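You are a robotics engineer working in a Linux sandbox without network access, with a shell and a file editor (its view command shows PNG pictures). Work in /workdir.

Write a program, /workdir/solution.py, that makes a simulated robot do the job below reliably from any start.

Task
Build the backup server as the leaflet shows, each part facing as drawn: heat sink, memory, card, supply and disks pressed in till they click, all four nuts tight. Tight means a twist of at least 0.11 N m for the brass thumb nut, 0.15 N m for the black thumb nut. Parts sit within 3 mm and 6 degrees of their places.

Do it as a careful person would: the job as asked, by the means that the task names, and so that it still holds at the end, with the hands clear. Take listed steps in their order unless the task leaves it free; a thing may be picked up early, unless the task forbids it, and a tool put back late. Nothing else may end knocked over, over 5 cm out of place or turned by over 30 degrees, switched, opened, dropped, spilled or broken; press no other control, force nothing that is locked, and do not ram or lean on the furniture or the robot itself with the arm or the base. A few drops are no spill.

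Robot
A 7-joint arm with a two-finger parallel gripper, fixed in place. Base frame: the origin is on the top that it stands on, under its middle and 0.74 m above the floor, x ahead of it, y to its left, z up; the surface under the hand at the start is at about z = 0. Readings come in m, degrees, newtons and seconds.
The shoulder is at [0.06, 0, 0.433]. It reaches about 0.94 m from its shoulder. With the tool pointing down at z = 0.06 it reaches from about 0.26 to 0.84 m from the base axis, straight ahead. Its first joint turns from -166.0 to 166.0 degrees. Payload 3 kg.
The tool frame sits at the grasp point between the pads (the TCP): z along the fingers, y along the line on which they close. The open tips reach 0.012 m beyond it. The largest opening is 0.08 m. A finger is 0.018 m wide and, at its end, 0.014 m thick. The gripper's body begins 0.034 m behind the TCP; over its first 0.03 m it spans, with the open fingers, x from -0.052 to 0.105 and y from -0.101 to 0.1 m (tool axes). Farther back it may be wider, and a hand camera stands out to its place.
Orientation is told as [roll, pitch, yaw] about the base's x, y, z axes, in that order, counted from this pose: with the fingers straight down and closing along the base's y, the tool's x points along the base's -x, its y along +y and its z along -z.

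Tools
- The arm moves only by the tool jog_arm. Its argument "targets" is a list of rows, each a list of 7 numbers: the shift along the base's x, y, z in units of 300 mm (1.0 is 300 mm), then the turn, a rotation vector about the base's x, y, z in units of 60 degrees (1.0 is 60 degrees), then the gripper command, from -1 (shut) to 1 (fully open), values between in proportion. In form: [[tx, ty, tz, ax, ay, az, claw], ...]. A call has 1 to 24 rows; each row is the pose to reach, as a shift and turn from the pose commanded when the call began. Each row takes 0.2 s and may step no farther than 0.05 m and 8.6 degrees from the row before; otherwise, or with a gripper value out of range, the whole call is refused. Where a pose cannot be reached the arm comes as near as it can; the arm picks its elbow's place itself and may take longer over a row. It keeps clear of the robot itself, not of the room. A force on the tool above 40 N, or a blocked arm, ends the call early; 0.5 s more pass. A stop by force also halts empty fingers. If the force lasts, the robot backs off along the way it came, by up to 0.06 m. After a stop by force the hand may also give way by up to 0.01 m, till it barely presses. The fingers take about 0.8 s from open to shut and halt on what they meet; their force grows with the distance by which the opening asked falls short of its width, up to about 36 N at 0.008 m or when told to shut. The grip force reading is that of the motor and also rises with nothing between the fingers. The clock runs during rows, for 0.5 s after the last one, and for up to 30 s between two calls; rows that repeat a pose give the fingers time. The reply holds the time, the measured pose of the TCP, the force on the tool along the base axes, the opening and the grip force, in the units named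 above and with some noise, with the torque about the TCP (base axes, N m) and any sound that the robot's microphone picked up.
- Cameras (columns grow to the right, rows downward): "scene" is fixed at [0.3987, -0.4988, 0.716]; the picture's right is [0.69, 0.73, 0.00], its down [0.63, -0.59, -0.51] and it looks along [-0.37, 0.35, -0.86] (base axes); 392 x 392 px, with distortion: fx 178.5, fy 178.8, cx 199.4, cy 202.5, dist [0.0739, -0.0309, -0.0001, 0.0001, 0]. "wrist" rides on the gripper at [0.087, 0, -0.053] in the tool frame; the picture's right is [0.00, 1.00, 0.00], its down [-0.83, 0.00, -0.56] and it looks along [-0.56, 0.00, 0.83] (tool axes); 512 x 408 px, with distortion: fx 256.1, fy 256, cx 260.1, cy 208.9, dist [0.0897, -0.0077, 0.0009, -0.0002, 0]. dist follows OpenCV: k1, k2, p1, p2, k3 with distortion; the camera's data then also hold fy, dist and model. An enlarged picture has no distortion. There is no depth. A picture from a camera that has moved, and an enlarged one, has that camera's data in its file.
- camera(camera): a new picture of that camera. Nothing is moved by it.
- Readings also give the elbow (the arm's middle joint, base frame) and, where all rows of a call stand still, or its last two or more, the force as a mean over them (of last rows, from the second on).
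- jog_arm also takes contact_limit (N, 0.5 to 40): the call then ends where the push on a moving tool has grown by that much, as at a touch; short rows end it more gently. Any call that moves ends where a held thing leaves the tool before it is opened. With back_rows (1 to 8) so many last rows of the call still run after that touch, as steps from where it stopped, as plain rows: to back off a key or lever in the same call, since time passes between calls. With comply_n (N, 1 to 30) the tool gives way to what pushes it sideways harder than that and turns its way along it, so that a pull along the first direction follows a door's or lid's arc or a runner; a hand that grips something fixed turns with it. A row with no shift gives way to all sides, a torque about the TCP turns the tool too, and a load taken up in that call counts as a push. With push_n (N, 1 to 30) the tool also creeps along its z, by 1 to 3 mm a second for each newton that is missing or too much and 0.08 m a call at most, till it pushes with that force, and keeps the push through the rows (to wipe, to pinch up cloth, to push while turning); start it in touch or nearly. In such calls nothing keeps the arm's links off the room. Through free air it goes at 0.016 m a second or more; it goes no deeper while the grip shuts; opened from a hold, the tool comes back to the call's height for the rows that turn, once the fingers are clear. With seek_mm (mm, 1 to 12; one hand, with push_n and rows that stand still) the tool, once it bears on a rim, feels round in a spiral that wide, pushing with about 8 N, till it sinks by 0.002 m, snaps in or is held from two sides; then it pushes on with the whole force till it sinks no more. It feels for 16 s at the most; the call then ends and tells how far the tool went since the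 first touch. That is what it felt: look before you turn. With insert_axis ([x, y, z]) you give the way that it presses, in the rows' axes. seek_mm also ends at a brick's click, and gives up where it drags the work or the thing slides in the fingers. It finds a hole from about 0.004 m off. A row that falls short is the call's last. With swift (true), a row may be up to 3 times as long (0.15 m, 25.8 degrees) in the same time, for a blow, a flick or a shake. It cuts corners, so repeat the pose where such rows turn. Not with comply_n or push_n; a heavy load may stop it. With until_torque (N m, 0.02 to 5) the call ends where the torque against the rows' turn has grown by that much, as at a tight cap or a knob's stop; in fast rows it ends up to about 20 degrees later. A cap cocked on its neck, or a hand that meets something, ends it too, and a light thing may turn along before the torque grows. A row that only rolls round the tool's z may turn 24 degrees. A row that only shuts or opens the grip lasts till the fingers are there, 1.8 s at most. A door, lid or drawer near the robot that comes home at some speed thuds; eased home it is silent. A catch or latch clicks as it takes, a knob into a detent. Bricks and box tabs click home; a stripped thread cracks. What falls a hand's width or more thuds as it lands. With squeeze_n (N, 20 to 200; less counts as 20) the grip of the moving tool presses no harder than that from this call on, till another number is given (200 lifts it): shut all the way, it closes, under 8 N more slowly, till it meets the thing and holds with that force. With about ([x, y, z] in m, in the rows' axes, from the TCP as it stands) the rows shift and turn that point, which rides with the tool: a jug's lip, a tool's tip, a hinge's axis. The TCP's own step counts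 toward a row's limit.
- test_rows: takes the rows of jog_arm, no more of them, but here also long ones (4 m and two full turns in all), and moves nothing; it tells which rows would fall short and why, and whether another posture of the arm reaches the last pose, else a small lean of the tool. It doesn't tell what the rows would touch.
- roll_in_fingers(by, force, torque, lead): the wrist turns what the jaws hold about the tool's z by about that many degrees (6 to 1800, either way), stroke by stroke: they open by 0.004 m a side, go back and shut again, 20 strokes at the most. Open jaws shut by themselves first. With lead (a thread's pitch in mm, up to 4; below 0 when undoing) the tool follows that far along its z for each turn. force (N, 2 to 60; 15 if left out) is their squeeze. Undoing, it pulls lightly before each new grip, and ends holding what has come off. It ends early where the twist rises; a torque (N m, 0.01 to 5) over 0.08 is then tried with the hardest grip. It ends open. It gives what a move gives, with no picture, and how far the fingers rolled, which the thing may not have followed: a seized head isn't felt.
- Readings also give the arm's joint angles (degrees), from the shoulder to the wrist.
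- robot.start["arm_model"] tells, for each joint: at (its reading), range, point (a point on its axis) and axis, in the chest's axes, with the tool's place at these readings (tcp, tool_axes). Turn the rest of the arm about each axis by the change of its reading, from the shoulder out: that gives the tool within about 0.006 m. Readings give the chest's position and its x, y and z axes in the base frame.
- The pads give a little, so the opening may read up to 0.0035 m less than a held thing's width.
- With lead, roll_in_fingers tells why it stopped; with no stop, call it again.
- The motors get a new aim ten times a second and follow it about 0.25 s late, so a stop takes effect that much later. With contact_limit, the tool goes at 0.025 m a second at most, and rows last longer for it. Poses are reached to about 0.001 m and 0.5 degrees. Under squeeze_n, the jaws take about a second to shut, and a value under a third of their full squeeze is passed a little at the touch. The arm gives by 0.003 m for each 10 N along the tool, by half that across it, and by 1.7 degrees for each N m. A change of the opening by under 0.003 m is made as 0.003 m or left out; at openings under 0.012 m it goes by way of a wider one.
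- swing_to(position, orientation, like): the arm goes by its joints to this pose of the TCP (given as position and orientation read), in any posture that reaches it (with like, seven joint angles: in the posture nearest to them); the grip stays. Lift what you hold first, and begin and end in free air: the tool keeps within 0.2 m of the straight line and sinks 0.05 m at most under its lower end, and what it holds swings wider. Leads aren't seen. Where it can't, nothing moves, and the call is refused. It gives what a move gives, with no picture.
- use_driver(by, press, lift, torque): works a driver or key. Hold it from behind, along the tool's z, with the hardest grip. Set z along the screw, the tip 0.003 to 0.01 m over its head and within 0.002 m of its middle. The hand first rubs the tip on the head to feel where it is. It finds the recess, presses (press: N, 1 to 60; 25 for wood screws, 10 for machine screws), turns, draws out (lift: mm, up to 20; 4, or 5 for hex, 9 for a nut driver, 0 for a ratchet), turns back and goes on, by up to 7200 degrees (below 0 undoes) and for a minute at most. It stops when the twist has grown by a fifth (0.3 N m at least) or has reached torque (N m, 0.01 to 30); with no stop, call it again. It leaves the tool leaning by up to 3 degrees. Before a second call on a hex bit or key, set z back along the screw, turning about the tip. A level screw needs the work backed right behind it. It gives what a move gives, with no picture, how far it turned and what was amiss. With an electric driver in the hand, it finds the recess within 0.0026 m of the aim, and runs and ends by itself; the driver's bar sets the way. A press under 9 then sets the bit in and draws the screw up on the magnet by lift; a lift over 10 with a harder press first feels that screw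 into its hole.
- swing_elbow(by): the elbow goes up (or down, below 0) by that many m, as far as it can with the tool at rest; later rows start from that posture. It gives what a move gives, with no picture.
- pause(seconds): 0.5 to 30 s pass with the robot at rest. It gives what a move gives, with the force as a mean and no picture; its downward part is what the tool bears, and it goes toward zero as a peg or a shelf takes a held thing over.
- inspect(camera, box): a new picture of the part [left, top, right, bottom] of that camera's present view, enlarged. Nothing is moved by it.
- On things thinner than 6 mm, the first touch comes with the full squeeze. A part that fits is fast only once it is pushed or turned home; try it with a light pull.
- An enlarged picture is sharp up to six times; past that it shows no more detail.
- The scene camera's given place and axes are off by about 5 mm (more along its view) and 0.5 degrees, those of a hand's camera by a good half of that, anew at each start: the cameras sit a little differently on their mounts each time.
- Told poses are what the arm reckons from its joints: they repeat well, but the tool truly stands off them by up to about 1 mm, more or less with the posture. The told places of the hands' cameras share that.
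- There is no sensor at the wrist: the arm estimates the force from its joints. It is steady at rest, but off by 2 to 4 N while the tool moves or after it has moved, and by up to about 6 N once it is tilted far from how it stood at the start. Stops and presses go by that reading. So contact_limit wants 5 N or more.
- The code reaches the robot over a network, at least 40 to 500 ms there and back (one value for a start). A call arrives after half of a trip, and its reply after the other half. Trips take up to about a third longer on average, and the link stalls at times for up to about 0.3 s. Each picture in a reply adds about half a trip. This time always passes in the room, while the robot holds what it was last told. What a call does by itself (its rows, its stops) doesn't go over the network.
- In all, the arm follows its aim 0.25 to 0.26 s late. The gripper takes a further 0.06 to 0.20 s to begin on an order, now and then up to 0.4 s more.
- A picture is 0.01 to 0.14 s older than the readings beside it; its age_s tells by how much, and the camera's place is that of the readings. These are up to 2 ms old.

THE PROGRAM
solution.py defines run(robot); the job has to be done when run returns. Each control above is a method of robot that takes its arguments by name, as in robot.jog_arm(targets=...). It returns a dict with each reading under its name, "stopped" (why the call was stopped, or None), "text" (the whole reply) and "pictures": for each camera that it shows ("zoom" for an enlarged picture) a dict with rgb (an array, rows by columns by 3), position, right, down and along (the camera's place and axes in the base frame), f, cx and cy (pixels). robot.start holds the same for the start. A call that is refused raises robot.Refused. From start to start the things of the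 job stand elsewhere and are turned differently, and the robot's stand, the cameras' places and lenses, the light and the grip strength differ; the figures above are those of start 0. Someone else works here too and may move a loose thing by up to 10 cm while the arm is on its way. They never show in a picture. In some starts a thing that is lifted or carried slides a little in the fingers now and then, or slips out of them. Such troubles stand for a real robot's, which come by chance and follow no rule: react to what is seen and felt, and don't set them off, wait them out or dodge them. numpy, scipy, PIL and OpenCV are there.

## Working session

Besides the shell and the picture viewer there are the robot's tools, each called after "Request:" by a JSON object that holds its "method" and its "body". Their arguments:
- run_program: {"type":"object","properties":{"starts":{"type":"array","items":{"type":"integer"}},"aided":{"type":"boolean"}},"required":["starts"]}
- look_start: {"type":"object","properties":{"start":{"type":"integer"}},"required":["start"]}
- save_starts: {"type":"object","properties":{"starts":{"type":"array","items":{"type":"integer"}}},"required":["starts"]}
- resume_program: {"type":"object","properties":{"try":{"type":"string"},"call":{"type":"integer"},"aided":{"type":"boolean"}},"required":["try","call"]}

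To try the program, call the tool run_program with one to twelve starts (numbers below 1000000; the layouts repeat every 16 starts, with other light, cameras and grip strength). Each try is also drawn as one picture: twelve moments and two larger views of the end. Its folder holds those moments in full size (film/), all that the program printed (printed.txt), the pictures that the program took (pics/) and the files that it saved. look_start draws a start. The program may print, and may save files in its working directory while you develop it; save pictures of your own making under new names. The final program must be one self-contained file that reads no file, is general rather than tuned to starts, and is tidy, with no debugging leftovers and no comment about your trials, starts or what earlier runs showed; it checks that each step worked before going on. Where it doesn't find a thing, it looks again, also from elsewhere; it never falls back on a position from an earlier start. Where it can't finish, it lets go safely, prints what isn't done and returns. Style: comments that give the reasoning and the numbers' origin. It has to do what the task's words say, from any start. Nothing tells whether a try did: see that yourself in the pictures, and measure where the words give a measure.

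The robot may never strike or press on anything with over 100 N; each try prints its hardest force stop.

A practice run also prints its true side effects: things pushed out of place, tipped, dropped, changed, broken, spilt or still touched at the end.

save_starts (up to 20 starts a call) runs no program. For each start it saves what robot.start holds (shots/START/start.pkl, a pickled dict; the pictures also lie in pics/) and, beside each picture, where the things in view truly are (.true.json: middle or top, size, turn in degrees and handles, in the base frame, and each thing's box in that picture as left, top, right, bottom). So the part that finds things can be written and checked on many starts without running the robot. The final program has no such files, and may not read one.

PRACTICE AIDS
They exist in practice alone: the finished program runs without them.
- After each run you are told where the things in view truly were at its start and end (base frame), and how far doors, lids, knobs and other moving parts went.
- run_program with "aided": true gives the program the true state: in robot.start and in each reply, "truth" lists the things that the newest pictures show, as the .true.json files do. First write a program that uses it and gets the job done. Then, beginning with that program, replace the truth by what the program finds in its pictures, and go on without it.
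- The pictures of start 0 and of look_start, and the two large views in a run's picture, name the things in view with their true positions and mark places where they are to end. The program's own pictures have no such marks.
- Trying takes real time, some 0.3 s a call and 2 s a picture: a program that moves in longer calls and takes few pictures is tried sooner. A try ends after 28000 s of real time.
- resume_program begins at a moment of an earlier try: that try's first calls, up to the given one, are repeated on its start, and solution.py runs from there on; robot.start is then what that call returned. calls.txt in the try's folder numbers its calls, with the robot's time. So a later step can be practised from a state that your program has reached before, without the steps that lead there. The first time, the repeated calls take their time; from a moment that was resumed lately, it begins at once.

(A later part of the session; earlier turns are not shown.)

```bash
cd /workdir && cat src/30_vision.py
```

```text
# ---------------------------------------------------------------------------------------------------------------------
# Seeing: shapes, pictures, and fitting the one to the other
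# ---------------------------------------------------------------------------------------------------------------------

def block(x, y, z, colour=None, is_round=False):
    """A solid in millimetres. Each of x, y, z is a (low, high) pair, or a size about zero."""
    spans = np.array([s if isinstance(s, tuple) else (-s / 2, s / 2) for s in (x, y, z)], float) * MM
    return spans.mean(1), abs(spans[:, 1] - spans[:, 0]) / 2, is_round, colour


def about(middle, size):
    return middle - size / 2, middle + size / 2


def rod(x, y, diameter, z, colour=None):
    return block(about(x, diameter), about(y, diameter), z, colour, True)


def loop(corners):
    """The closed chain of line segments through these points."""
    corners = np.asarray(corners, float)
    return np.stack([corners, np.roll(corners, -1, 0)], 1)


def ring(centre, diameter, axis=2, sides=40, phase=0):
    """A circle or regular polygon drawn on a face, in millimetres."""
    spoke = np.eye(3)[(axis + 1) % 3] * diameter / 2
    return loop((np.array(centre) + rot(axis, phase + np.arange(sides) * 360 / sides) @ spoke) * MM)


def frame(x, y, z):
    """A rectangle drawn on a level face, in millimetres."""
    centre, half = block(x, y, (z, z))[:2]
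    return loop(centre + half * [[1, 1, 0], [-1, 1, 0], [-1, -1, 0], [1, -1, 0]])


class Shape:
    """Blocks and upright rods, with lines drawn on them."""

    CORNERS = np.array(list(itertools.product((-1, 1), repeat=3)))
    EDGES = np.array([(a, b) for a, b in itertools.combinations(CORNERS, 2) if abs(a - b).sum() == 2])

    def __init__(self, solids, lines=()):
        self.centres, self.halves, self.is_round = (np.array([s[i] for s in solids]) for i in range(3))
        self.colours = [s[3] for s in solids]
        lines = list(lines)
        for centre, half, is_round, colour in solids:
            if colour and is_round:
                lines += [ring((centre + end * half * Z) / MM, 2 * half[0] / MM) for end in (-1, 1)]
            elif colour:  # a solid without a colour only hides what is behind it
                lines.append(centre + half * self.EDGES)
        self.lines = np.concatenate(lines + [np.zeros((0, 2, 3))])
        self.low, self.high = (self.centres - self.halves).min(0), (self.centres + self.halves).max(0)
        self.middle, self.radius = (self.low + self.high) / 2, norm(self.high - self.low) / 2
        self.corners = self.middle + (self.high - self.low) / 2 * self.CORNERS

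    def extent(self, direction):
        """How far the shape reaches against and along a direction."""
        square, round_ = self.halves @ abs(direction), self.halves[:, ::2] @ [norm(direction[:2]), abs(direction[2])]
        reach = np.where(self.is_round, round_, square)
        return (self.centres @ direction - reach).min(), (self.centres @ direction + reach).max()

    def outline(self, eye):
        """All line segments, with the flanks of the rods as seen from this point."""
        seen = self.is_round & np.array([bool(c) for c in self.colours])
        centres, halves = self.centres[seen], self.halves[seen]
        away = (eye - centres) * [1, 1, 0]
        spread = np.degrees(np.arccos(np.minimum(halves[:, 0] / np.maximum(norm(away), 1e-6), 1)))
        flanks = [centres + np.einsum("nij,nj->ni", rot(2, side * spread), unit(away)) * halves[:, :1]
                  for side in (1, -1)]
        return np.concatenate([self.lines] + [np.stack([f - halves * Z, f + halves * Z], 1) for f in flanks])

    def hides(self, eye, points, grown=-0.00015):
        """Which points lie behind a solid, seen from the eye (both in this shape's frame)."""
        halves = np.maximum(self.halves + grown, 0)
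        start, way = eye - self.centres, (points - eye)[:, None] + 1e-12
        first, second = (-halves - start) / way, (halves - start) / way
        enter, leave = np.minimum(first, second), np.maximum(first, second)
        a, b = (way[..., :2] ** 2).sum(2), (way[..., :2] * start[:, :2]).sum(2)
        chord = np.sqrt(np.maximum(b * b - a * ((start[:, :2] ** 2).sum(1) - halves[:, 0] ** 2), 0))
        enter = np.maximum(enter.max(2), np.where(self.is_round, (-b - chord) / a, 0))
        leave = np.minimum(leave.min(2), np.where(self.is_round, (-b + chord) / a, 1))
        return (enter < np.minimum(leave, 1)).any(1)


def spaced(lines, spacing):
    """Evenly spaced places along line segments: the segment's index and the share of its length."""
    lengths = norm(lines[:, 1] - lines[:, 0]) + 1e-9
    ends = np.cumsum(lengths)
    places = np.arange(spacing / 2, ends[-1], spacing)
    index = np.searchsorted(ends, places)
    return index, 1 - (ends[index] - places) / lengths[index]


def along(lines, index, share):
    way = lines[index, 1] - lines[index, 0]
    return lines[index, 0] + share[:, None] * way, unit(way)


# Hue (degrees), saturation and brightness of each material, as seen against the table's own grey in varied light.
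ANY_HUE, DIRECTIONS = (-180, 180), 8
COLOURS = {"brass": ((34, 50), (0.4, 1), (0.3, 9)), "yellow": ((44, 54), (0.4, 1), (0.5, 9)),
           "orange": ((14, 27), (0.55, 1), (0.4, 9)), "copper": ((12, 30), (0.5, 1), (0.15, 9)),
           "red": ((-14, 5), (0.35, 1), (0.2, 9)), "green": ((130, 180), (0.25, 1), (0.1, 1)),
           "blue": ((219, 232), (0.5, 1), (0.35, 9)), "black": (ANY_HUE, (0, 0.3), (0, 0.5)),
           "graphite": (ANY_HUE, (0, 0.3), (0, 0.72)), "dark": (ANY_HUE, (0, 0.2), (0, 0.45)), "grey": (ANY_HUE, (0, 0.17), (0.15, 1.2)),
           "steel": (ANY_HUE, (0, 0.2), (0.2, 9)), "pale": (ANY_HUE, (0, 0.18), (0.65, 9)),
           "mat": ((203, 219), (0.25, 0.65), (0.3, 1.3)), "ground": (ANY_HUE, (0, 0.15), (0.5, 9))}
LAYERS = {colour: DIRECTIONS + i for i, colour in enumerate(COLOURS)}


def within(values, limits, softness):
    return np.clip(1 + np.minimum(values - limits[0], limits[1] - values) / softness, 0, 1)


def table_grey(views):
    """The table fills most of the brighter, colourless part of the pictures."""
    pixels = np.concatenate([view.rgb[::6, ::6].reshape(-1, 3) for view in views]).astype(float)
    light = pixels.mean(1)
    tint = pixels.std(1) / (light + 5)
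    bright = light >= np.median(light)
    return np.median(pixels[bright & (tint <= np.percentile(tint[bright], 70))], 0)


class View:
    """A picture without distortion. `screens` lists (shape, pose) pairs that may stand in front of things."""

    def __init__(self, picture, mount, screens=(), white=None):
        axes = Rotation.from_matrix(np.array([picture[name] for name in ("right", "down", "along")]).T).as_matrix()
        self.told = Pose(picture["position"], axes)
        self.camera = self.told @ mount
        self.f, self.centre = picture["f"], np.array([picture["cx"], picture["cy"]]) - 0.2
        self.rgb = picture["rgb"]
        self.size = np.array(self.rgb.shape[1::-1])
        self.screens, self.white, self.maps = list(screens), white, {}
        # The power lifts the edges between the many dark faces. The tensor sums squared slopes over the colours.
        tone = cv2.GaussianBlur(((self.rgb.astype(np.float32) + 8) / 263) ** 0.6, (0, 0), 0.7)
        du, dv = (cv2.Scharr(tone, -1, *order) / 32 for order in ((1, 0), (0, 1)))
        self.tensor = np.stack([(du * du).sum(2), (du * dv).sum(2), (dv * dv).sum(2)], 2)
        grain = np.sqrt(np.percentile(self.tensor[..., 0] + self.tensor[..., 2], 30))
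        self.faint = 0.004 + 2 * grain  # an edge of this slope counts half

    def project(self, points):
        local = (points - self.camera.t) @ self.camera.R
        return local[..., :2] / np.maximum(local[..., 2:], 0.01) * self.f + self.centre

    def shows(self, pixels, margin=3):
        return ((pixels >= margin) & (pixels <= self.size - 1 - margin)).all(-1)

    def slope(self, tensor, normals):
        """The picture's slope across an edge with this normal, less what runs the other way."""
        u, v = normals[..., 0], normals[..., 1]
        across = tensor[..., 0] * u * u + 2 * tensor[..., 1] * u * v + tensor[..., 2] * v * v
        return np.sqrt(np.maximum(across - 4 * (tensor[..., 0] + tensor[..., 2] - across), 0))

    def strength(self, slope):
        return slope ** 2 / (slope ** 2 + self.faint ** 2)

    def clues(self, cell):
        """Maps of how much each edge direction and each plain colour shows within about a cell (pixels) of a place."""
        if not self.maps:
            angles = np.arange(DIRECTIONS) * np.pi / DIRECTIONS
            edges = [self.strength(self.slope(self.tensor, np.array([-np.sin(a), np.cos(a)], np.float32)) / 2)
                     for a in angles]
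            plain = 1 - 0.5 * self.strength(np.sqrt(self.tensor[..., 0] + self.tensor[..., 2]) / 3)
            balanced = cv2.GaussianBlur(((self.rgb + 4.0) / (self.white + 4)).astype(np.float32), (0, 0), 0.7)
            hue, saturation, brightness = cv2.split(cv2.cvtColor(balanced, cv2.COLOR_RGB2HSV))
            colours = [plain * within(wrap(hue - sum(h) / 2) + sum(h) / 2, h, 6) * within(saturation, s, 0.12)
                       * within(brightness, b, 0.15) for h, s, b in COLOURS.values()]
            colours[-1] = np.maximum(*colours[-2:])  # a mat is ground too
            self.maps[1] = (np.stack(edges + colours, 2) * 255).astype(np.uint8)
        cell = int(round(1.4 ** round(math.log(max(cell, 1), 1.4))))  # few sizes, so that the maps can be kept
        if cell not in self.maps:
            pooled = cv2.dilate(self.maps[1], np.ones((cell // 2 * 2 + 1,) * 2, np.uint8))
            self.maps[cell] = np.ascontiguousarray(pooled[::cell // 3 + 1, ::cell // 3 + 1])
        return self.maps[cell], cell // 3 + 1

    def in_sight(self, shape, pose, points):
        """Which points of a placed shape this picture shows."""
        seen = self.shows(self.project(pose @ points))
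        seen[seen] = ~shape.hides(pose.inv @ self.camera.t, points[seen])
        for screen, place in self.screens:
            if screen is not shape or norm(place.t - pose.t) > 0.006:
                seen[seen] = ~screen.hides(place.inv @ self.camera.t, (place.inv @ pose) @ points[seen])
        return seen

    def cover(self, shape, pose):
        """The share of a shape's edges that is neither out of the picture nor behind something else."""
        points = along(shape.lines, *spaced(shape.lines, norm(shape.lines[:, 1] - shape.lines[:, 0]).sum() / 300))[0]
        return self.in_sight(shape, pose, points).sum() / max((~shape.hides(pose.inv @ self.camera.t, points)).sum(), 1)

    def edge_samples(self, shape, pose, count):
        """About so many places on the shape's edges that are in sight, as `spaced` gives them, and the lines."""
        lines = shape.outline(pose.inv @ self.camera.t)
        pixel = norm(pose @ shape.middle - self.camera.t) / self.f
        index, share = spaced(lines, max(3 * pixel, norm(lines[:, 1] - lines[:, 0]).sum() / (8 * count)))
        points, tangents = along(lines, index, share)
        # An edge that points at the camera is too short in the picture to tell anything.
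        seen = abs((unit(points - pose.inv @ self.camera.t) * tangents).sum(1)) < 0.96
        seen[seen] = self.in_sight(shape, pose, points[seen])
        chosen = np.flatnonzero(seen)
        chosen = chosen[np.linspace(0, len(chosen) - 1, min(count, len(chosen))).astype(int)]
        return lines, index[chosen], share[chosen]

    def normals(self, points, tangents):
        way = unit(self.project(points + tangents * 1e-4) - self.project(points))
        return np.stack([-way[..., 1], way[..., 0]], -1)

    def nearest_edges(self, pixels, normals, reach):
        """For each half pixel within reach along each normal: the offset and strength of the nearest edge."""
        offsets = np.arange(-2 * reach, 2 * reach + 1) / 2
        probes = (pixels[:, None] + normals[:, None] * offsets[:, None]).astype(np.float32)
        slope = self.slope(cv2.remap(self.tensor, probes, None, cv2.INTER_CUBIC), normals[:, None])
        before, after = np.roll(slope, 1, 1), np.roll(slope, -1, 1)
        peak = (slope > before) & (slope >= after) & (slope > 0.4 * self.faint)
        peak[:, [0, -1]] = False
        exact = offsets + 0.25 * (after - before) / np.maximum(2 * slope - before - after, 1e-9)
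        column = np.arange(len(offsets))
        left = np.maximum.accumulate(np.where(peak, column, -999), 1)
        right = np.minimum.accumulate(np.where(peak, column, 999)[:, ::-1], 1)[:, ::-1]
        nearest = np.clip(np.where(column - left <= right - column, left, right), 0, column[-1])
        return (np.take_along_axis(np.where(peak, exact, 999), nearest, 1),
                np.take_along_axis(self.strength(slope) * peak, nearest, 1))


def nudged(pose, pivot, change):
    """A pose shifted (m) and turned (degrees) along and about the axes of a pivot, which is given in its frame."""
    return pose @ pivot @ Pose(change[:3], turn_by(change[3:])) @ pivot.inv


def fit(shape, guess, views, spread, pivot=None, count=400):
    """The pose near a guess at which a shape's edges lie on the pictures' edges, and the share of them that do.

    `spread` tells how far the guess may be off (one sigma): mm along and degrees about the pivot's axes.
    """
    spread = np.array(spread, float) * [MM, MM, MM, 1, 1, 1]
    pivot = pivot or Pose(shape.middle)
    random = np.random.default_rng(0)
    change, share = np.zeros(6), 0.0  # in units of the spread
    for scatter, tries, widths in ((1, 600, (4, 3, 2, 1.5, 1)), (0.2, 60, (2, 1.5, 1, 0.8)), (0, 1, (1, 0.8, 0.8))):
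        pose = nudged(guess, pivot, change * spread)
        steps = [nudged(guess, pivot, (change + 0.01 * e) * spread) for e in np.eye(6)]
        samples = []
        for view in views:
            points, tangents = along(*view.edge_samples(shape, pose, count // len(views)))
            if len(points):
                pixels, normals = view.project(pose @ points), view.normals(pose @ points, tangents @ pose.R.T)
                rates = np.stack([((view.project(p @ points) - pixels) * normals).sum(1) / 0.01 for p in steps], 1)
                samples.append((view, pixels, normals, rates))
        if sum(len(s[1]) for s in samples) < 12:
            return guess, 0.0
        rates = np.concatenate([s[3] for s in samples])
        reach = int(np.clip(3 * scatter * np.percentile(norm(rates), 80), 0, 70)) + 4
        offset, strength = map(np.concatenate, zip(*(v.nearest_edges(p, n, reach) for v, p, n, _ in samples)))
        row = np.arange(len(rates))
        products = (rates[:, :, None] * rates[:, None]).reshape(-1, 36)

        def match(moves, width):
            expected = moves @ rates.T
            column = np.clip(np.rint(2 * (expected + reach)).astype(int), 0, 4 * reach)
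            found = offset[row, column]
            return found, strength[row, column] * np.exp(-0.5 * ((found - expected) / width) ** 2)

        # Thin walls give many parallel edges to lock on wrongly, so many starts compete and the worse half drops out.
        moves = random.normal(0, 1, (tries, 6)) * scatter * np.linspace(0, 1.5, tries)[:, None] ** 0.5
        trust = 150 / max(len(rates), 60)  # neighbouring samples err together: all count as some 40 at half a pixel
        for width in widths:
            for _ in range(2):
                found, weight = match(moves, width)
                weight = weight * trust / width ** 2
                moves = np.linalg.solve((weight @ products).reshape(-1, 6, 6) + np.eye(6),
                                        ((weight * found) @ rates - change)[..., None])[..., 0]
            shares = match(moves, min(width, 1.5))[1].mean(1)
            order = np.argsort(0.004 * norm(change + moves) ** 2 - shares)[:len(moves) // 2 + 1]
            moves, share = moves[order], shares[order[0]]
        change = change + moves[0]
    return nudged(guess, pivot, change * spread), share


def calibrate(shape, guess, views):
    """How the camera truly sits on its mount, and the pose of a shape that stands flat, from views with many yaws."""
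    sightings = []
    for view in views:
        own, share = fit(shape, guess, [view], (4, 4, 3, 0.4, 0.4, 0.7), count=600)
        points, tangents = along(*view.edge_samples(shape, own, 150))
        if share > 0.4 and len(points) > 100:
            sightings.append((view, points, view.project(own @ points), view.normals(own @ points, tangents @ own.R.T)))
    if len(sightings) < 3:
        raise Trouble("saw the chassis too seldom to set up the camera")
    # The mount is off by some 3 mm and 0.3 degrees; the shape's height and slant are those of the table.
    spread = np.array([3 * MM] * 3 + [0.4] * 3 + [10 * MM, 10 * MM, 0.02 * MM, 0.01, 0.01, 3])

    def unpack(x):
        x = x * spread
        return Pose(x[:3], turn_by(x[3:6])), nudged(Pose(guess.t * [1, 1, 0], rot(2, guess.yaw)), Pose(), x[6:])

    def misses(x):
        mount, pose = unpack(x)
        result = [x]
        for view, points, pixels, normals in sightings:
            view.camera = view.told @ mount
            result.append(((view.project(pose @ points) - pixels) * normals).sum(1))
        return np.concatenate(result)

    return unpack(least_squares(misses, np.zeros(12), loss="soft_l1").x)


class Sketch:
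    """A shape in one way of resting, boiled down to sample points for a quick search over a wide area.

    There are three groups of samples: edges, faces in the shape's most telling colour, and its other faces together
    with the bare ground around it.
    """

    SECTORS, SLANTS = 12, np.array([0, 20, 38, 55])  # the directions for which it is known what is in sight

    def __init__(self, shape, key_colour, turn):
        self.shape, self.key_layer = shape, LAYERS[key_colour]
        middle = turn @ shape.middle
        self.rest = Pose([-middle[0], -middle[1], -(shape.corners @ turn.T)[:, 2].min()], turn)
        self.middle, half = self.rest @ shape.middle, abs(self.rest @ shape.corners).max(0)
        self.radius = norm(half[:2])
        random = np.random.default_rng(0)
        eyes = [self.rest.inv @ (self.middle + rot(2, 360 * i / self.SECTORS) @ rot(1, slant) @ Z * 0.4)
                for slant in self.SLANTS for i in range(self.SECTORS)]

        def group(points, extras, weights=1):
            """The points most often in sight, in random order, with their tangents or layers and their sight table."""
            sight = np.array([~shape.hides(eye, points) for eye in eyes])
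            often = sight.mean(0)
            chosen = np.argsort(-np.log(random.random(len(points))) / (weights * often ** 2 + 1e-9))[:120]
            chosen = chosen[often[chosen] > 0.05]
            return self.rest @ points[chosen], extras[chosen], sight[:, chosen]

        def on_faces(colour):
            solids = random.choice([i for i, c in enumerate(shape.colours) if c == colour], 250)
            halves = shape.halves[solids]
            areas = np.cumsum(halves.prod(1)[:, None] / halves * (1 + 8 * abs(turn[2])), 1)  # tops are lit best
            axis = (random.random((250, 1)) * areas[:, 2:] > areas).sum(1)
            spot = random.uniform(-0.65, 0.65, (250, 3))
            spot[np.arange(250), axis] = random.choice(SIDES, 250)
            flank = shape.is_round[solids] & (axis < 2)
            spot[flank, :2] = unit(spot[flank, :2])
            return shape.centres[solids] + spot * halves

        lines = shape.outline(eyes[0])
        points, tangents = along(lines, *spaced(lines, norm(lines[:, 1] - lines[:, 0]).sum() / 500))
        others = sorted(set(shape.colours) - {None, key_colour})
        border = frame(2 * half[0] / MM + 16, 2 * half[1] / MM + 16, 0)
        ground = self.rest.inv @ along(border, random.integers(0, 4, 250), random.random(250))[0]
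        layers = np.repeat([LAYERS[colour] for colour in others + ["ground"]], 250)
        self.groups = [group(points, tangents @ turn.T), group(on_faces(key_colour), np.full(250, self.key_layer)),
                       group(np.concatenate([on_faces(colour) for colour in others] + [ground]), layers)]

    def pose(self, place):
        return Pose(place[:3], rot(2, place[3])) @ self.rest

    def promising(self, spots, views):
        """The spots on the table near which some picture shows both an edge and the key colour."""
        wanted = np.zeros(len(spots), bool)
        for view in views:
            middles = np.c_[spots, np.full(len(spots), self.middle[2] * 1.5)]
            pixels = view.project(middles)
            inside = np.flatnonzero(view.shows(pixels, 0))
            maps, stride = view.clues(2 * self.radius * view.f / view.camera.t[2])
            near = maps[tuple((pixels[inside, ::-1] // stride).astype(int).T)]
            wanted[inside] |= (near[:, self.key_layer] > 110) & (near[:, :DIRECTIONS].max(1) > 128)
        return spots[wanted]

    def rate(self, places, views, tolerance, count):
        """How well the pictures agree at each place (rows of x, y, z, yaw), from 0 to 1."""
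        totals, counts = np.zeros((2, 3, len(places)))
        cos, sin = np.cos(np.radians(places[:, 3])), np.sin(np.radians(places[:, 3]))
        terms = np.c_[places[:, :3], cos, sin, np.ones(len(places))].astype(np.float32)
        middles = places[:, :3] + self.middle
        for view in views:
            margin = -0.6 * self.shape.radius * view.f / norm(view.camera.t - middles)[:, None]
            inside = np.flatnonzero(view.shows(view.project(middles), margin))
            if not len(inside):
                continue
            maps, stride = view.clues(tolerance * view.f / np.median(norm(view.camera.t - middles[inside])))

            def in_camera(vectors, are_points, rows):
                """A turn about z and a shift are linear in `terms`, so one product places all samples."""
                basis = [np.tile(axis * are_points, (len(vectors), 1)) for axis in (X, Y, Z)]
                basis += [vectors * [1, 1, 0], np.cross(Z, vectors), vectors * Z - are_points * view.camera.t]
                return terms[rows] @ (np.array(basis) @ view.camera.R).transpose(2, 0, 1).astype(np.float32)

            for rows in np.array_split(inside, len(inside) * count // 40000 + 1):
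                towards = unit(view.camera.t - middles[rows])
                bearing = np.degrees(np.arctan2(towards[:, 1], towards[:, 0])) - places[rows, 3]
                slant = np.searchsorted((self.SLANTS[1:] + self.SLANTS[:-1]) / 2, np.degrees(np.arccos(towards[:, 2])))
                direction = slant * self.SECTORS + np.rint(bearing / 360 * self.SECTORS).astype(int) % self.SECTORS
                for i, (points, extras, sight) in enumerate(self.groups):
                    used = slice(count if i == 0 else count // 2)
                    x, y, z = in_camera(points[used], 1, rows)
                    x, y, layer = x / np.maximum(z, 0.01), y / np.maximum(z, 0.01), extras[used]
                    if i == 0:
                        dx, dy, dz = in_camera(extras[used], 0, rows)
                        angle = np.arctan2(dy - y * dz, dx - x * dz)
                        layer = (angle * (DIRECTIONS / np.pi) + (DIRECTIONS + 0.5)).astype(np.int32) % DIRECTIONS
                    u, v = ((w * (view.f / stride) + float(c / stride + 1.5)).astype(np.int32) - 1
                            for w, c in zip((x, y), view.centre))
                    seen = (sight[direction, used] & (u >= 0) & (u < maps.shape[1]) & (v >= 0) & (v < maps.shape[0]))
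                    values = maps.take((v * maps.shape[1] + u) * maps.shape[2] + layer, mode="clip")
                    totals[i, rows] += (values * seen).sum(1) / 255
                    counts[i, rows] += seen.sum(1)
        # What is hardly in any picture must not score by luck.
        return np.cbrt((totals / (counts + 0.05 * count)).prod(0))

    def search(self, views, spots, heights, period, most):
        """The best distinct places. `spots` gives the (x, y) to try for a grid step; the grid is refined by halves."""
        step = np.clip(self.radius / 8, 0.005, 0.012)
        yaws = np.linspace(0, period, max(round(np.radians(period) * self.radius / step), 1), endpoint=False)
        steps = np.array([step, step, 0, period / len(yaws)])
        ground = self.promising(spots(step), views)
        if not len(ground):
            return []
        levels = np.unique(np.round(np.array(heights) / 0.02) * 0.02 + 0.004)
        places = np.concatenate([np.c_[ground, np.tile([z, yaw], (len(ground), 1))] for z in levels for yaw in yaws])
        for count, keep in ((12, len(places) // 8 + 3000), (40, 1500)):
            places = places[np.argsort(-self.rate(places, views, 1.6 * step, count))[:keep]]
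        places = np.concatenate([places[abs(places[:, 2] - z) < 0.0125] * [1, 1, 0, 1] + [0, 0, z, 0] for z in heights])
        while steps[0] > 0.0016:
            steps = steps / 2
            children = np.unique(np.array(list(itertools.product((-0.5, 0.5), repeat=4))) * steps, axis=0)
            places = (places[:, None] + children).reshape(-1, 4)
            places = places[np.argsort(-self.rate(places, views, 1.5 * steps[0], 50 if steps[0] > 0.0016 else 120))]
            # Only a few of each neighbourhood go on, so that one good find does not crowd out the others.
            cells = np.floor(places / [0.012, 0.012, 1, 30]).astype(int) @ [1, 1000, 0, 1000000]
            order = np.argsort(cells, kind="stable")
            rank = np.arange(len(order)) - np.searchsorted(cells[order], cells[order])
            places = places[np.sort(order[rank < 8])[:500]]
        best = []
        while len(places) and len(best) < most:
            best.append(places[0])
            turned = abs(wrap(places[:, 3] - places[0, 3], period or 1)) > 25
            places = places[(norm(places[:, :2] - places[0, :2]) > max(0.006, self.radius / 3)) | turned]
        return best
```

```bash
cd /workdir && cat src/40_parts.py src/45_scene.py | cut -c1-260 | head -c 29500
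```

```text
# ---------------------------------------------------------------------------------------------------------------------
# The kit. Sizes are measured from close pictures, to about 0.1 mm. Each part's origin is the middle of its underside,
# and its axes are those of the chassis when it faces as the leaflet draws it: x towards the disks, y to the supply.
# ---------------------------------------------------------------------------------------------------------------------

FLOOR, STANDOFF, BOARD_TOP, SHOULDER_OF_POST = 8, 15, 3, 108.7
BOARD_PLACE = (-82, -35)
HOLES = ((-53, -50), (53, 44))  # in the board; the studs stand under them
STUD_TOP, POST_TOP = 30, 131
SOCKET, CHIPSET, CARD_SLOT, MEMORY_SLOTS = (32, -30), (-17, -9), (-52, -4), ((-16, 28), (-16, 51))
SUPPLY_PLACE, FAN_PLACES, POSTS = (-85, 73), ((12, -50), (12, 50)), ((76, -90), (76, 90))
BAYS = [(100, 26 * (i - 2.5)) for i in range(6)]
DISK_ORDER = ("blue", "orange", "blue", "blue", "orange", "blue")


def pockets(places, length, width, z, colour):
    """Solids and lines of pockets. Their rims are flat for 1.65 mm and then slope inwards, to lead a part in."""
    return ([block(about(x, length), about(y, width), z, colour) for x, y in places],
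            [frame(about(x, length - 3.3), about(y, width - 3.3), z[1]) for x, y in places])


def assembled(*groups):
    return Shape(*([item for group in groups for item in group[i]] for i in range(2)))


def chassis_shape():
    x, y = (-155, 155), (-110.6, 108)
    walls = [block(span, y, (0, 22), "steel") for span in ((-155, -152.3), (152.3, 155))]
    walls += [block(x, span, (0, 22), "steel") for span in ((-110.6, -107.9), (105.3, 108))]
    solids, lines = walls + [block(x, y, (0, FLOOR))], [frame((-152.3, 152.3), (-107.9, 105.3), FLOOR)]
    for hole in itertools.product(*zip(*HOLES)):
        place = np.add(BOARD_PLACE, hole)
        solids.append(rod(*place, 11.2, (FLOOR, STANDOFF), "brass"))
        if hole in HOLES:
            solids.append(rod(*place, 4.9, (STANDOFF, STUD_TOP - 1.6), "steel"))
    for place in POSTS:
        solids += [rod(*place, 10.4, (FLOOR, SHOULDER_OF_POST)),
                   rod(*place, 6, (SHOULDER_OF_POST, POST_TOP - 1.7), "steel")]
        top = ring((*place, SHOULDER_OF_POST), 12.1, sides=6, phase=30)
        lines += [top, np.stack([top[:, 0], top[:, 0] * [1, 1, 0] + FLOOR * MM * Z], 1)]
    return assembled((solids, lines), pockets([SUPPLY_PLACE], 117.3, 51.3, (FLOOR, 22), "steel"),
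                     pockets(FAN_PLACES, 22.2, 57.2, (FLOOR, 32), "black"),
                     pockets(BAYS, 79, 21.1, (FLOOR, 63), "dark"))


def board_shape():
    x, y = SOCKET
    solids = [block(130, 125, (0, BOARD_TOP), "green"),
              block(about(CHIPSET[0], 22), about(CHIPSET[1], 22), (BOARD_TOP, 23), "black"),
              block(about(x, 13.6), about(y, 13.6), (BOARD_TOP, 3.2), "dark"),
              block(about(x, 35.4), about(y, 35.4), (BOARD_TOP, 3.1), "brass")]
    for a in SIDES:
        solids += [block(about(x + a * 19.8, 1.8), about(y, 41.4), (BOARD_TOP, 6), "pale"),
                   block(about(x, 41.4), about(y + a * 19.8, 1.8), (BOARD_TOP, 6), "pale")]
        for b in SIDES:  # the corner brackets that take the heat sink
            solids += [block(about(x + a * 25.8, 1.6), about(y + b * 21.1, 11), (BOARD_TOP, 15), "black"),
                       block(about(x + a * 21.1, 11), about(y + b * 25.8, 1.6), (BOARD_TOP, 15), "black")]
    return assembled((solids, [ring((*hole, BOARD_TOP), 6.8) for hole in HOLES]),
                     pockets([CARD_SLOT], 10.55, 51.25, (BOARD_TOP, 10), "pale"),
                     pockets(MEMORY_SLOTS, 75.2, 10.55, (BOARD_TOP, 10), "blue"))


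def disk_shape(colour):
    label = [loop(np.array([[-29.5, -5.9, 13.3], [29.5, -5.9, 13.3], [29.5, -5.9, 86.7], [-29.5, -5.9, 86.7]]) * MM)]
    return Shape([block(69.7, 11.8, (0, 94.8), "steel"), block(69.7, 11.8, (94.8, 100), colour),
                  block((3.2, 32.6), 9.6, (100, 119.6), colour), block(71, 13, (0, 20))], label)


def nut_shape(head, neck, neck_height, bore, colour):
    top = neck_height + 10
    return Shape([rod(0, 0, head, (neck_height, top), colour), rod(0, 0, neck, (0, neck_height), colour)],
                 [ring((0, 0, z), bore) for z in (0, top)])


RESTS = {"upright": np.eye(3), "on +x": rot(1, 90), "on -x": rot(1, -90), "on +y": rot(0, -90), "on -y": rot(0, 90),
         "upside down": rot(1, 180)}


class Kind:
    """A sort of part: its looks, its bulk, the turn after which it is the same again, and how many the kit has."""

    def __init__(self, name, colour, shape, hull, period, count=1):
        self.name, self.colour, self.shape, self.hull = name, colour, shape, Boxes.of(hull)
        self.period, self.count = period, count
        # Nuts are round, and the tall brass ones often lie on their sides.
        self.rests = ["upright", "on +x", "upside down"] if period == 0 else list(RESTS)
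        self.usual_rests = self.rests[:2 if colour == "brass" else 1]


def span(place, length, width, low, high):
    return *about(place[0], length), *about(place[1], width), low, high


MIDDLE = (0, 0)
CHASSIS = Kind("chassis", "dark", chassis_shape(),
               [(-155, 155, -111, 108, 0, FLOOR), (-155, -152, -111, 108, 0, 22), (152, 155, -111, 108, 0, 22),
                (-155, 155, -111, -108, 0, 22), (-155, 155, 105, 108, 0, 22), (60.5, 139.5, -76, 76, 0, 63),
                span(SUPPLY_PLACE, 117, 51, 0, 22)] + [span(p, 22, 57, 0, 32) for p in FAN_PLACES]
               + [span(p, 11, 11, 0, SHOULDER_OF_POST) for p in POSTS] + [span(p, 6, 6, 0, POST_TOP) for p in POSTS]
               + [span(np.add(BOARD_PLACE, h), 5, 5, 0, STUD_TOP) for h in HOLES], 360)
BOARD = Kind("mainboard", "green", board_shape(),
             [span(MIDDLE, 130, 125, 0, BOARD_TOP), span(CHIPSET, 22, 22, 0, 23), span(CARD_SLOT, 10.5, 51, 0, 10),
              span(SOCKET, 41, 41, 0, BOARD_TOP)] + [span(p, 75, 10.5, 0, 10) for p in MEMORY_SLOTS]
             + [span(np.add(SOCKET, (a * 21, b * 21)), 11, 11, 0, 15) for a in SIDES for b in SIDES], 360)
BRASS_NUT = Kind("brass thumb nut", "brass", nut_shape(19, 12.8, 12.1, 5.5, "brass"), [span(MIDDLE, 17.5, 17.5, 0, 22)], 0, 2)
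PROCESSOR = Kind("processor", "pale", Shape([block(33.8, 33.8, (0, 1.5), "green"), block(32.3, 32.3, (1.5, 6), "pale")]),
                 [span(MIDDLE, 34, 34, 0, 6)], 90)
HEAT_SINK = Kind("heat sink", "copper", Shape([block(45.8, 45.7, (0, 5.5), "copper")]
                                    + [block(46, about(4.04 * (i - 5.5), 1.75), (5.5, 32), "copper") for i in range(12)]),
                 [span(MIDDLE, 46, 46, 0, 32)], 180)
MEMORY = Kind("memory module", "green", Shape([block(68, 1.6, (0, 30), "green"), block(69, 4, (0, 7))]
                                     + [block(about(16 * (i - 1.5), 12), 3.7, (11, 27.1), "black") for i in range(4)]),
              [span(MIDDLE, 68, 3.7, 0, 30)], 180, 2)
CARD = Kind("card", "red", Shape([block(1.65, 44, (0, 46.1), "red"), block(13.8, (-21.8, -3.1), (28.3, 43.9), "steel"),
                           block(3.7, (0, 16.1), (14.2, 31.1), "black"), block(4, 45, (0, 7))]),
            [span(MIDDLE, 3.7, 44, 0, 46), (-7, 7, -22, -3, 28, 44)], 360)
SUPPLY = Kind("power supply", "yellow", Shape([block(109.2, 43.3, (0, 39.8), "black"),
                                     block((-49.7, 5.7), 32.2, (39.8, 39.9), "yellow")]),
              [span(MIDDLE, 110, 44, 0, 40)], 360)
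FAN = Kind("fan", "grey", Shape([block(15.1, 50, (0, 50.1), "grey"), block(16, 51, (0, 9))], [ring((x, 0, 25.1), 45.8, 0) for x in (-7.5, 7.5)]),
           [span(MIDDLE, 15, 50, 0, 50)], 180, 2)
DISKS = {colour: Kind(colour + " disk", colour, disk_shape(colour), [span(MIDDLE, 70, 12, 0, 100), (3, 33, -5, 5, 100, 120)],
                      360, DISK_ORDER.count(colour)) for colour in ("orange", "blue")}
BAR = Kind("clamp bar", "yellow", Shape([block(16, 202.2, (0, 9.6), "yellow")], [ring((0, y, 9.6), 7.7) for y in (-90, 90)]),
           [span(MIDDLE, 16, 202, 0, 10)], 180)
BLACK_NUT = Kind("black thumb nut", "graphite", nut_shape(24, 13.6, 8.1, 6.5, "graphite"), [span(MIDDLE, 22, 22, 0, 18)], 0, 2)
# The leaflet is an A3 sheet that leans back at 60 degrees, 8 mm up from where its plane meets the table.
LEAFLET_SLOPE = Pose(R=rot(0, 60)) @ at(0, 8, 0)
LEAFLET_FRAMES = [frame(420, (0, 297), 0), frame(402, (8, 94), 0), frame(402, (95, 182), 0), frame((-122, -41), (8, 182), 0)]
LEAFLET = Kind("leaflet", "pale", Shape([block(420, (4, 5), (0, 1))], [LEAFLET_SLOPE @ f for f in LEAFLET_FRAMES]), [], 360)
LEAFLET.hull = Boxes.join([Boxes.of([(-212, 212, 0, 299, -150, 0)]).placed(LEAFLET_SLOPE), Boxes.of([(-212, 212, 3, 160, 0, 8)])])
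LEAFLET_SHEET = Shape([block(420, (0, 297), (-2, 0))])
LEAFLET_GROUND = Boxes.of([(-212, 212, 0, 400, 0, 8)])  # covered by it, or out of reach behind it
# Large things come first, so that small ones are not mistaken for details of them.
KINDS = [BOARD, SUPPLY, BAR, *DISKS.values(), HEAT_SINK, CARD, MEMORY, FAN, PROCESSOR, BRASS_NUT, BLACK_NUT]


# ---------------------------------------------------------------------------------------------------------------------
# The scene: what lies where
# ---------------------------------------------------------------------------------------------------------------------

MAT, STAND = 8 * MM, 16 * MM  # heights of the mats, and of the processor's stand on one
TABLE = Boxes.of([(-1000, 1000, -1000, 1000, -100, 0)])
# Before anything is known: the tallest part is 131 mm, and the leaflet stands somewhere beyond half a metre.
ANY_PART = Boxes.of([(-1000, 1000, -1000, 1000, -100, 140)])
UNKNOWN_ROOM = Boxes.join([ANY_PART] + [Boxes.of([(500, 1000, -200, 200, 0, 270)]).placed(at(0, 0, 0, a)) for a in (-70, -35, 0, 35)])
# Places to look down from, in the chassis' frame (mm): over the mats at its two ends, then farther afield.
LOOKOUTS = [(320, -90), (290, 100), (-300, 70), (-330, -130), (-430, 40), (-200, -60), (0, -20), (200, 20), (400, 130),
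            (500, -180), (200, -260), (-200, -260), (-500, -180)]
SURVEY_HEIGHT = 0.36


class Thing:
    def __init__(self, kind, pose):
        self.kind, self.pose = kind, pose
        self.fitted = False  # True once it is built in
        self.level = None  # the height of what it was set down on
        self.home = None  # where it first stood upright, which may be a holder
        self.attempts = 0  # at fetching it

    @property
    def hull(self):
        return self.kind.hull.placed(self.pose)

    @property
    def middle(self):
        return self.pose @ self.kind.shape.middle

    @property
    def lowest(self):
        hull = self.hull
        return (hull.centres[:, 2] - (abs(hull.axes[:, 2]) * hull.halves).sum(1)).min()

    def flattened(self):
        """The same part turned about its middle till it lies level, and which of its axes is then upright."""
        up = np.argmax(abs(self.pose.R[2]))
        upward = self.pose.R[:, up] * np.sign(self.pose.R[2, up])
        turn = Rotation.align_vectors([Z], [upward])[0].as_matrix() @ self.pose.R
        return Thing(self.kind, Pose(self.middle - turn @ self.kind.shape.middle, turn)), np.arange(3) == up

    def gap_to(self, boxes):
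        return self.kind.hull.gaps(self.pose.t[None], self.pose.R[None], boxes)[0]

    def overlaps(self, other):
        """Whether two parts reach into each other by more than errors of measuring explain."""
        return self.gap_to(other.hull) < (-0.002 if other.kind is self.kind else -0.005)


def grid(centre, radius, step):
    line = np.arange(-radius, radius + step, step)
    spots = np.stack(np.meshgrid(line, line), -1).reshape(-1, 2)
    return spots[norm(spots) <= radius] + centre[:2]


class Scene:
    """Takes pictures with the wrist camera and keeps track of the things that they show."""

    def __init__(self, arm):
        self.arm = arm
        self.lens = arm.robot.start["pictures"]["wrist"]
        self.camera = arm.pose.inv @ View(self.lens, Pose()).told  # in the tool frame
        self.mount, self.white = Pose(), None
        self.chassis = self.leaflet = self.last_seen = None
        self.things, self.sketches = [], {}

    def obstacles(self, *without):
        if self.leaflet is None:
            return UNKNOWN_ROOM
        return Boxes.join([TABLE, self.leaflet.hull] + [t.hull for t in self.things if t not in without])

    def screens(self):
        hand, plate = (Shape([(c, h + 0.001, False, None) for c, h in zip(boxes.centres, boxes.halves)])
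                       for boxes in (fingers(self.arm.width), PLATE))
        sheet = [(LEAFLET_SHEET, self.leaflet.pose @ LEAFLET_SLOPE)] if self.leaflet else []
        return [(hand, self.arm.pose), (plate, Pose())] + sheet + [(t.kind.shape, t.pose) for t in self.things]

    def shoot(self, box):
        picture = self.arm.robot.inspect(camera="wrist", box=[int(round(b)) for b in box])["pictures"]["zoom"]
        return View(picture, self.mount, self.screens(), self.white)

    def wide(self):
        return self.shoot([0, 0, *self.lens["rgb"].shape[1::-1]])

    def quarters(self):
        half = np.array(self.lens["rgb"].shape[1::-1]) // 2
        return [self.shoot([*(corner * half), *((corner + 1) * half)]) for corner in np.array([[0, 0], [1, 0], [0, 1], [1, 1]])]

    def close_up(self, points, margin, sought=None):
        """A picture enlarged as far as it still takes in these points with a margin (m); sharp up to six times."""
        local = (self.arm.pose @ self.camera @ self.mount).inv @ points
        depth = np.maximum(local[:, 2:], 0.02)
        flat = local[:, :2] / depth
        pixels = flat * (1 + self.lens["dist"][0] * np.minimum(norm(flat), 1.3) ** 2)[:, None] * self.lens["f"]
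        size = np.array(self.lens["rgb"].shape[1::-1])
        low, high = (np.clip(pick(pixels + side * margin / depth * self.lens["f"], 0) + (self.lens["cx"], self.lens["cy"]), 0, size)
                     for pick, side in ((np.min, -1), (np.max, 1)))
        extent = size * max(((high - low) / size).max(), 1 / 6)
        corner = np.clip((low + high - extent) / 2, 0, size - extent)
        view = self.shoot([*corner, *(corner + extent)])
        # The part that is sought may have moved, so it hides nothing at its old place.
        view.screens = [(shape, pose) for shape, pose in view.screens if not sought or pose is not sought.pose]
        return view

    def go_look(self, target, distance, slant=0):
        """Brings the camera's axis onto a point, by the easiest yaw. Returns whether it got there."""
        clearance = Clearance(Boxes.join([self.obstacles(), ANY_PART]), self.arm.opening)
        ahead = math.degrees(math.atan2(target[1], target[0]))
        tilt = math.degrees(math.acos(self.camera.R[2, 2]))
        for turn in (0, 35, -35, 70, -70, 110, -110, 180):
            R = tool_turn(ahead + turn, tilt - slant)
            pose = Pose(target - R @ (self.camera @ (distance * Z)), R)
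            if (clearance.are_open(*clearance.gaps(*stack([pose])))[0] and clearance.joint_room([pose]) > 4
                    and self.arm.travel([pose], clearance)):
                return True
        return False

    def sketch(self, kind, rest):
        if (kind, rest) not in self.sketches:
            self.sketches[kind, rest] = Sketch(kind.shape, kind.colour, RESTS[rest])
        return self.sketches[kind, rest]

    def tint(self, kind, pose, views):
        """The share of a part's most telling colour that the pictures show where it should be."""
        sketch = self.sketch(kind, "upright")
        points = sketch.rest.inv @ sketch.groups[1][0]
        values = []
        for view in views:
            maps, stride = view.clues(2)
            pixels = view.project(pose @ points[view.in_sight(kind.shape, pose, points)])
            values += list(maps[(*(np.rint(pixels[:, ::-1]).astype(int) // stride).T, sketch.key_layer)])
        return np.sum(values, dtype=float) / 255 / (len(values) + 3)

    def measure(self, kind, guess, views, spread, pivot=None):
        """A part's pose near a guess, and how sure that is, from 0 to 1."""
        views = [v for v in views if v.shows(v.project(guess @ kind.shape.middle), -0.5 * kind.shape.radius * v.f / 0.3)] or views
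        pose, share = fit(kind.shape, guess, views, spread, pivot)
        return pose, share * min(1, 0.3 + 1.2 * self.tint(kind, pose, views))

    def candidates(self, kind, views, spots, fallen):
        """Where the pictures may show a part of this kind: (sureness, pose), best first."""
        found = []
        heights = [0, MAT] + ([STAND, 0.045] if fallen else [STAND] * (kind is PROCESSOR))
        for rest in kind.rests if fallen else kind.usual_rests:
            sketch = self.sketch(kind, rest)
            places = sketch.search(views, spots, heights, kind.period if rest == "upright" else 360, 2 * kind.count + 2)
            for place, rating in zip(places, sketch.rate(np.array(places).reshape(-1, 4), views, 0.002, 120)):
                if rating > 0.45:
                    tip = 1.5 if rest == "upright" else 6
                    pose, sureness = self.measure(kind, sketch.pose(place), views, (1.5, 1.5, 2.5, tip, tip, 3))
                    found.append((math.sqrt(sureness * rating), pose))
        return sorted(found, key=lambda entry: -entry[0])

    def find_chassis(self):
        """Looks ahead and to both sides till it sees the chassis; returns its pose and the pictures."""
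        views = []
        for bearing in (0, -35, 35, -70, 70):
            if self.go_look(rot(2, bearing) @ [0.35, 0, 0], 0.42):
                views.append(self.wide())
                if self.chassis is None:
                    self.white = table_grey(views)
                for view in views:
                    view.white, view.screens = self.white, view.screens[:2]
                sketch = self.sketch(CHASSIS, "upright")
                places = sketch.search(views, lambda step: grid(np.array([0.3, 0]), 0.3, step), [0], 360, 3)
                found = [fit(CHASSIS.shape, sketch.pose(p), views[-1:], (4, 4, 3, 0.4, 0.4, 1)) for p in places]
                pose, share = max(found, key=lambda entry: entry[1], default=(None, 0))
                LOG("chassis", [round(f[1], 2) for f in found])
                if share > (0.45 if self.chassis is None else 0.35):  # later on, parts hide much of it
                    return pose, views
        raise Trouble("the chassis is not to be seen")

    def move_build(self, change):
        for thing in self.things:
            if thing.fitted:
                thing.pose = change @ thing.pose

    def set_up(self):
        """Finds the chassis, learns from it how the camera is mounted, and finds the leaflet behind it."""
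        self.arm.set_opening(0)
        pose, views = self.find_chassis()
        # Rolling the hand on the spot shows the camera's place about the tool's axis.
        bearing = math.degrees(math.atan2(pose.t[1], pose.t[0]))
        for yaw in (-85, -10, 65, 140):
            tool = Pose(rot(2, bearing) @ [0.375, 0, 0.26], tool_turn(bearing + yaw))
            if self.arm.travel([tool], Clearance(UNKNOWN_ROOM, 0)):
                views.append(self.wide())
        self.mount, pose = calibrate(CHASSIS.shape, pose, views)
        self.chassis = Thing(CHASSIS, pose)
        self.chassis.fitted = True
        self.things.append(self.chassis)
        for view in views:
            view.camera = view.told @ self.mount
            view.screens.append((CHASSIS.shape, pose))
        found = [fit(LEAFLET.shape, pose @ at(x, y, 0), views, (20, 5, 0.3, 0.1, 0.1, 3))
                 for x in (-40, 0, 40) for y in range(135, 250, 12)]
        place, share = max(found, key=lambda entry: entry[1])
        LOG("mount", self.mount.t / MM, turn_between(np.eye(3), self.mount.R), "chassis", pose.t / MM, pose.yaw,
            "leaflet", (pose.inv @ place).t / MM, (pose.inv @ place).yaw, sorted(round(f[1], 2) for f in found)[::-4])
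        # A leaflet that was not made out is taken to stand as near as it can.
        self.leaflet = Thing(LEAFLET, place if share > 0.4 else pose @ at(0, 135, 0))

    def missing(self):
        return [kind for kind in KINDS if sum(thing.kind is kind for thing in self.things) < kind.count]

    def free_spots(self, centre, radius, fallen):
        """A function that gives, for a grid step, the spots to try around a point; only a fallen part lies on others."""
        taken = Boxes.join([t.hull for t in self.things if not fallen] + [LEAFLET_GROUND.placed(self.leaflet.pose)])

        def spots(step):
            places = grid(centre, radius, step)
            offsets = np.pad(places[:, None] - taken.centres[:, :2], ((0, 0), (0, 0), (0, 1)))
            return places[(abs(np.einsum("kji,nkj->nki", taken.axes, offsets)) > taken.halves + 0.004).any(2).all(1)]
        return spots

    def has_room(self, thing):
        return thing.lowest > -0.006 and not any(map(thing.overlaps, self.things + [self.leaflet]))

    def scan(self, centre, radius, kinds, fallen):
        """Looks for the missing parts from where the camera is, and checks each in an enlarged picture."""
        views = self.quarters()
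        for kind in kinds:
            known, tried = -1, []
            while kind in self.missing() and known < len(self.things):  # one find may bring out another behind it
                known = len(self.things)
                for promise, guess in self.candidates(kind, views, self.free_spots(centre, radius, fallen), fallen):
                    thing = Thing(kind, guess)
                    if (promise < 0.45 or kind not in self.missing() or not self.has_room(thing) or len(tried) > 9
                            or any(norm(middle - thing.middle) < 0.004 for middle in tried)):
                        continue
                    tried.append(thing.middle)
                    view = self.close_up(guess @ kind.shape.corners, 0.01)
                    sureness = self.examine(thing, view) * view.cover(kind.shape, thing.pose) ** 0.5
                    LOG("  %s %s %.2f %.2f" % (view.name, kind.name, promise, sureness), (thing.middle / MM).round(), round(thing.pose.yaw), round(thing.pose.tilt), self.has_room(thing))
                    if sureness > 0.5 and sureness * promise > 0.36 and self.has_room(thing):
                        self.things.append(thing)
                        for view in views:
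                            view.screens.append((kind.shape, thing.pose))

    def levels(self, thing):
        """The heights at which a loose part may rest: table, mat or stand, or the top of something below it."""
        if thing.level is not None:
            return [thing.level]
        others = Boxes.join([other.hull for other in self.things if other is not thing])
        offsets = np.einsum("kji,kj->ki", others.axes, (thing.middle - others.centres) * [1, 1, 0])
        tops = others.centres[:, 2] + (abs(others.axes[:, 2]) * others.halves).sum(1)
        below = (abs(offsets) < others.halves + 0.003).all(1) & (abs(tops - thing.lowest) < 0.02)
        return [0, MAT] + [STAND] * (thing.kind is PROCESSOR) + list(tops[below])

    def examine(self, thing, view):
        """Corrects a loose part's pose from a close picture; returns how sure that is."""
        kind, found, levels = thing.kind, [], self.levels(thing)
        for guess in [thing.pose] + [thing.pose @ at(0, 0, 0, 180)] * (kind.period == 360):
            for spread, doubt in (((4, 4, 5, 12, 12, 6), 0.14), ((2.5, 2.5, 3, 2, 2, 3), 0.1)):
                free, sureness = self.measure(kind, guess, [view], spread)
                found.append((sureness - doubt, sureness, free))
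            # One picture tells distance and slant poorly. If the part may well lie flat at a known level, it does.
            for start, level in itertools.product((guess, free), levels):
                flat, upright = Thing(kind, start).flattened()
                sight = flat.middle - view.camera.t
                spread = np.r_[np.where(upright, 0.2, 2), np.where(upright, 2.5, 0.05)]
                pose, sureness = self.measure(kind, flat.pose.shifted(sight * (level - flat.lowest) / sight[2]), [view], spread)
                found.append((sureness, sureness, pose))
        _, sureness, pose = max(found, key=lambda entry: entry[0])
        LOG("  examine", view.name, kind.name, [round(float(f[1]), 2) for f in found], pose.t / MM, round(pose.yaw), round(pose.tilt, 1))
        if kind.period == 0 and pose.tilt > 10:  # a round part's spin is free, so its y is taken to be level
            pose = pose @ at(0, 0, 0, math.degrees(math.atan2(pose.R[2, 1], pose.R[2, 0])))
        if sureness > 0.45:
            thing.pose = pose
        return sureness

    def refresh(self, thing):
        """Measures a loose part anew from close by; returns whether it is still about there."""
        return self.examine(thing, self.close_up(thing.pose @ thing.kind.shape.corners, 0.012, thing)) > 0.45

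    def look_again(self, thing):
        """Looks at a loose part from farther off, in case glare or a poor angle hid it."""
        return any(self.go_look(thing.middle, 0.25, slant) and self.refresh(thing) for slant in (35, 5))

    def lose(self, thing):
        self.things.remove(thing)
        self.last_seen = thing

    def loose(self, kind):
        return [thing for thing in self.things if thing.kind is kind and not thing.fitted]

    def survey(self, kinds, fallen=False):
        """Looks over the table, from more and more places, till no part of these kinds is missing."""
        self.arm.set_opening(0)
        for x, y in LOOKOUTS:
            target = self.chassis.pose @ (np.array([x, y, 0]) * MM)
            if set(kinds) & set(self.missing()) and self.go_look(target, SURVEY_HEIGHT):
                self.scan(target, 0.25, kinds, fallen)

    def find_again(self, kind):
        """Looks for a missing part round where it was last seen, and then all over the table, however it lies."""
        self.arm.set_opening(0)
        lost = self.last_seen if self.last_seen and self.last_seen.kind is kind else None
        for aside, slant in (((0, 0, 0), 10), ((0.05, 0.07, 0), 0), ((0.05, -0.07, 0), 25)) if lost else ():
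            if kind in self.missing() and self.go_look(lost.middle * [1, 1, 0] + aside, 0.32, slant):
                self.scan(lost.middle, 0.18, [kind], True)
        self.survey([kind], True)
        if lost and kind not in self.missing():
            self.things[-1].home, self.last_seen = lost.home, None
```

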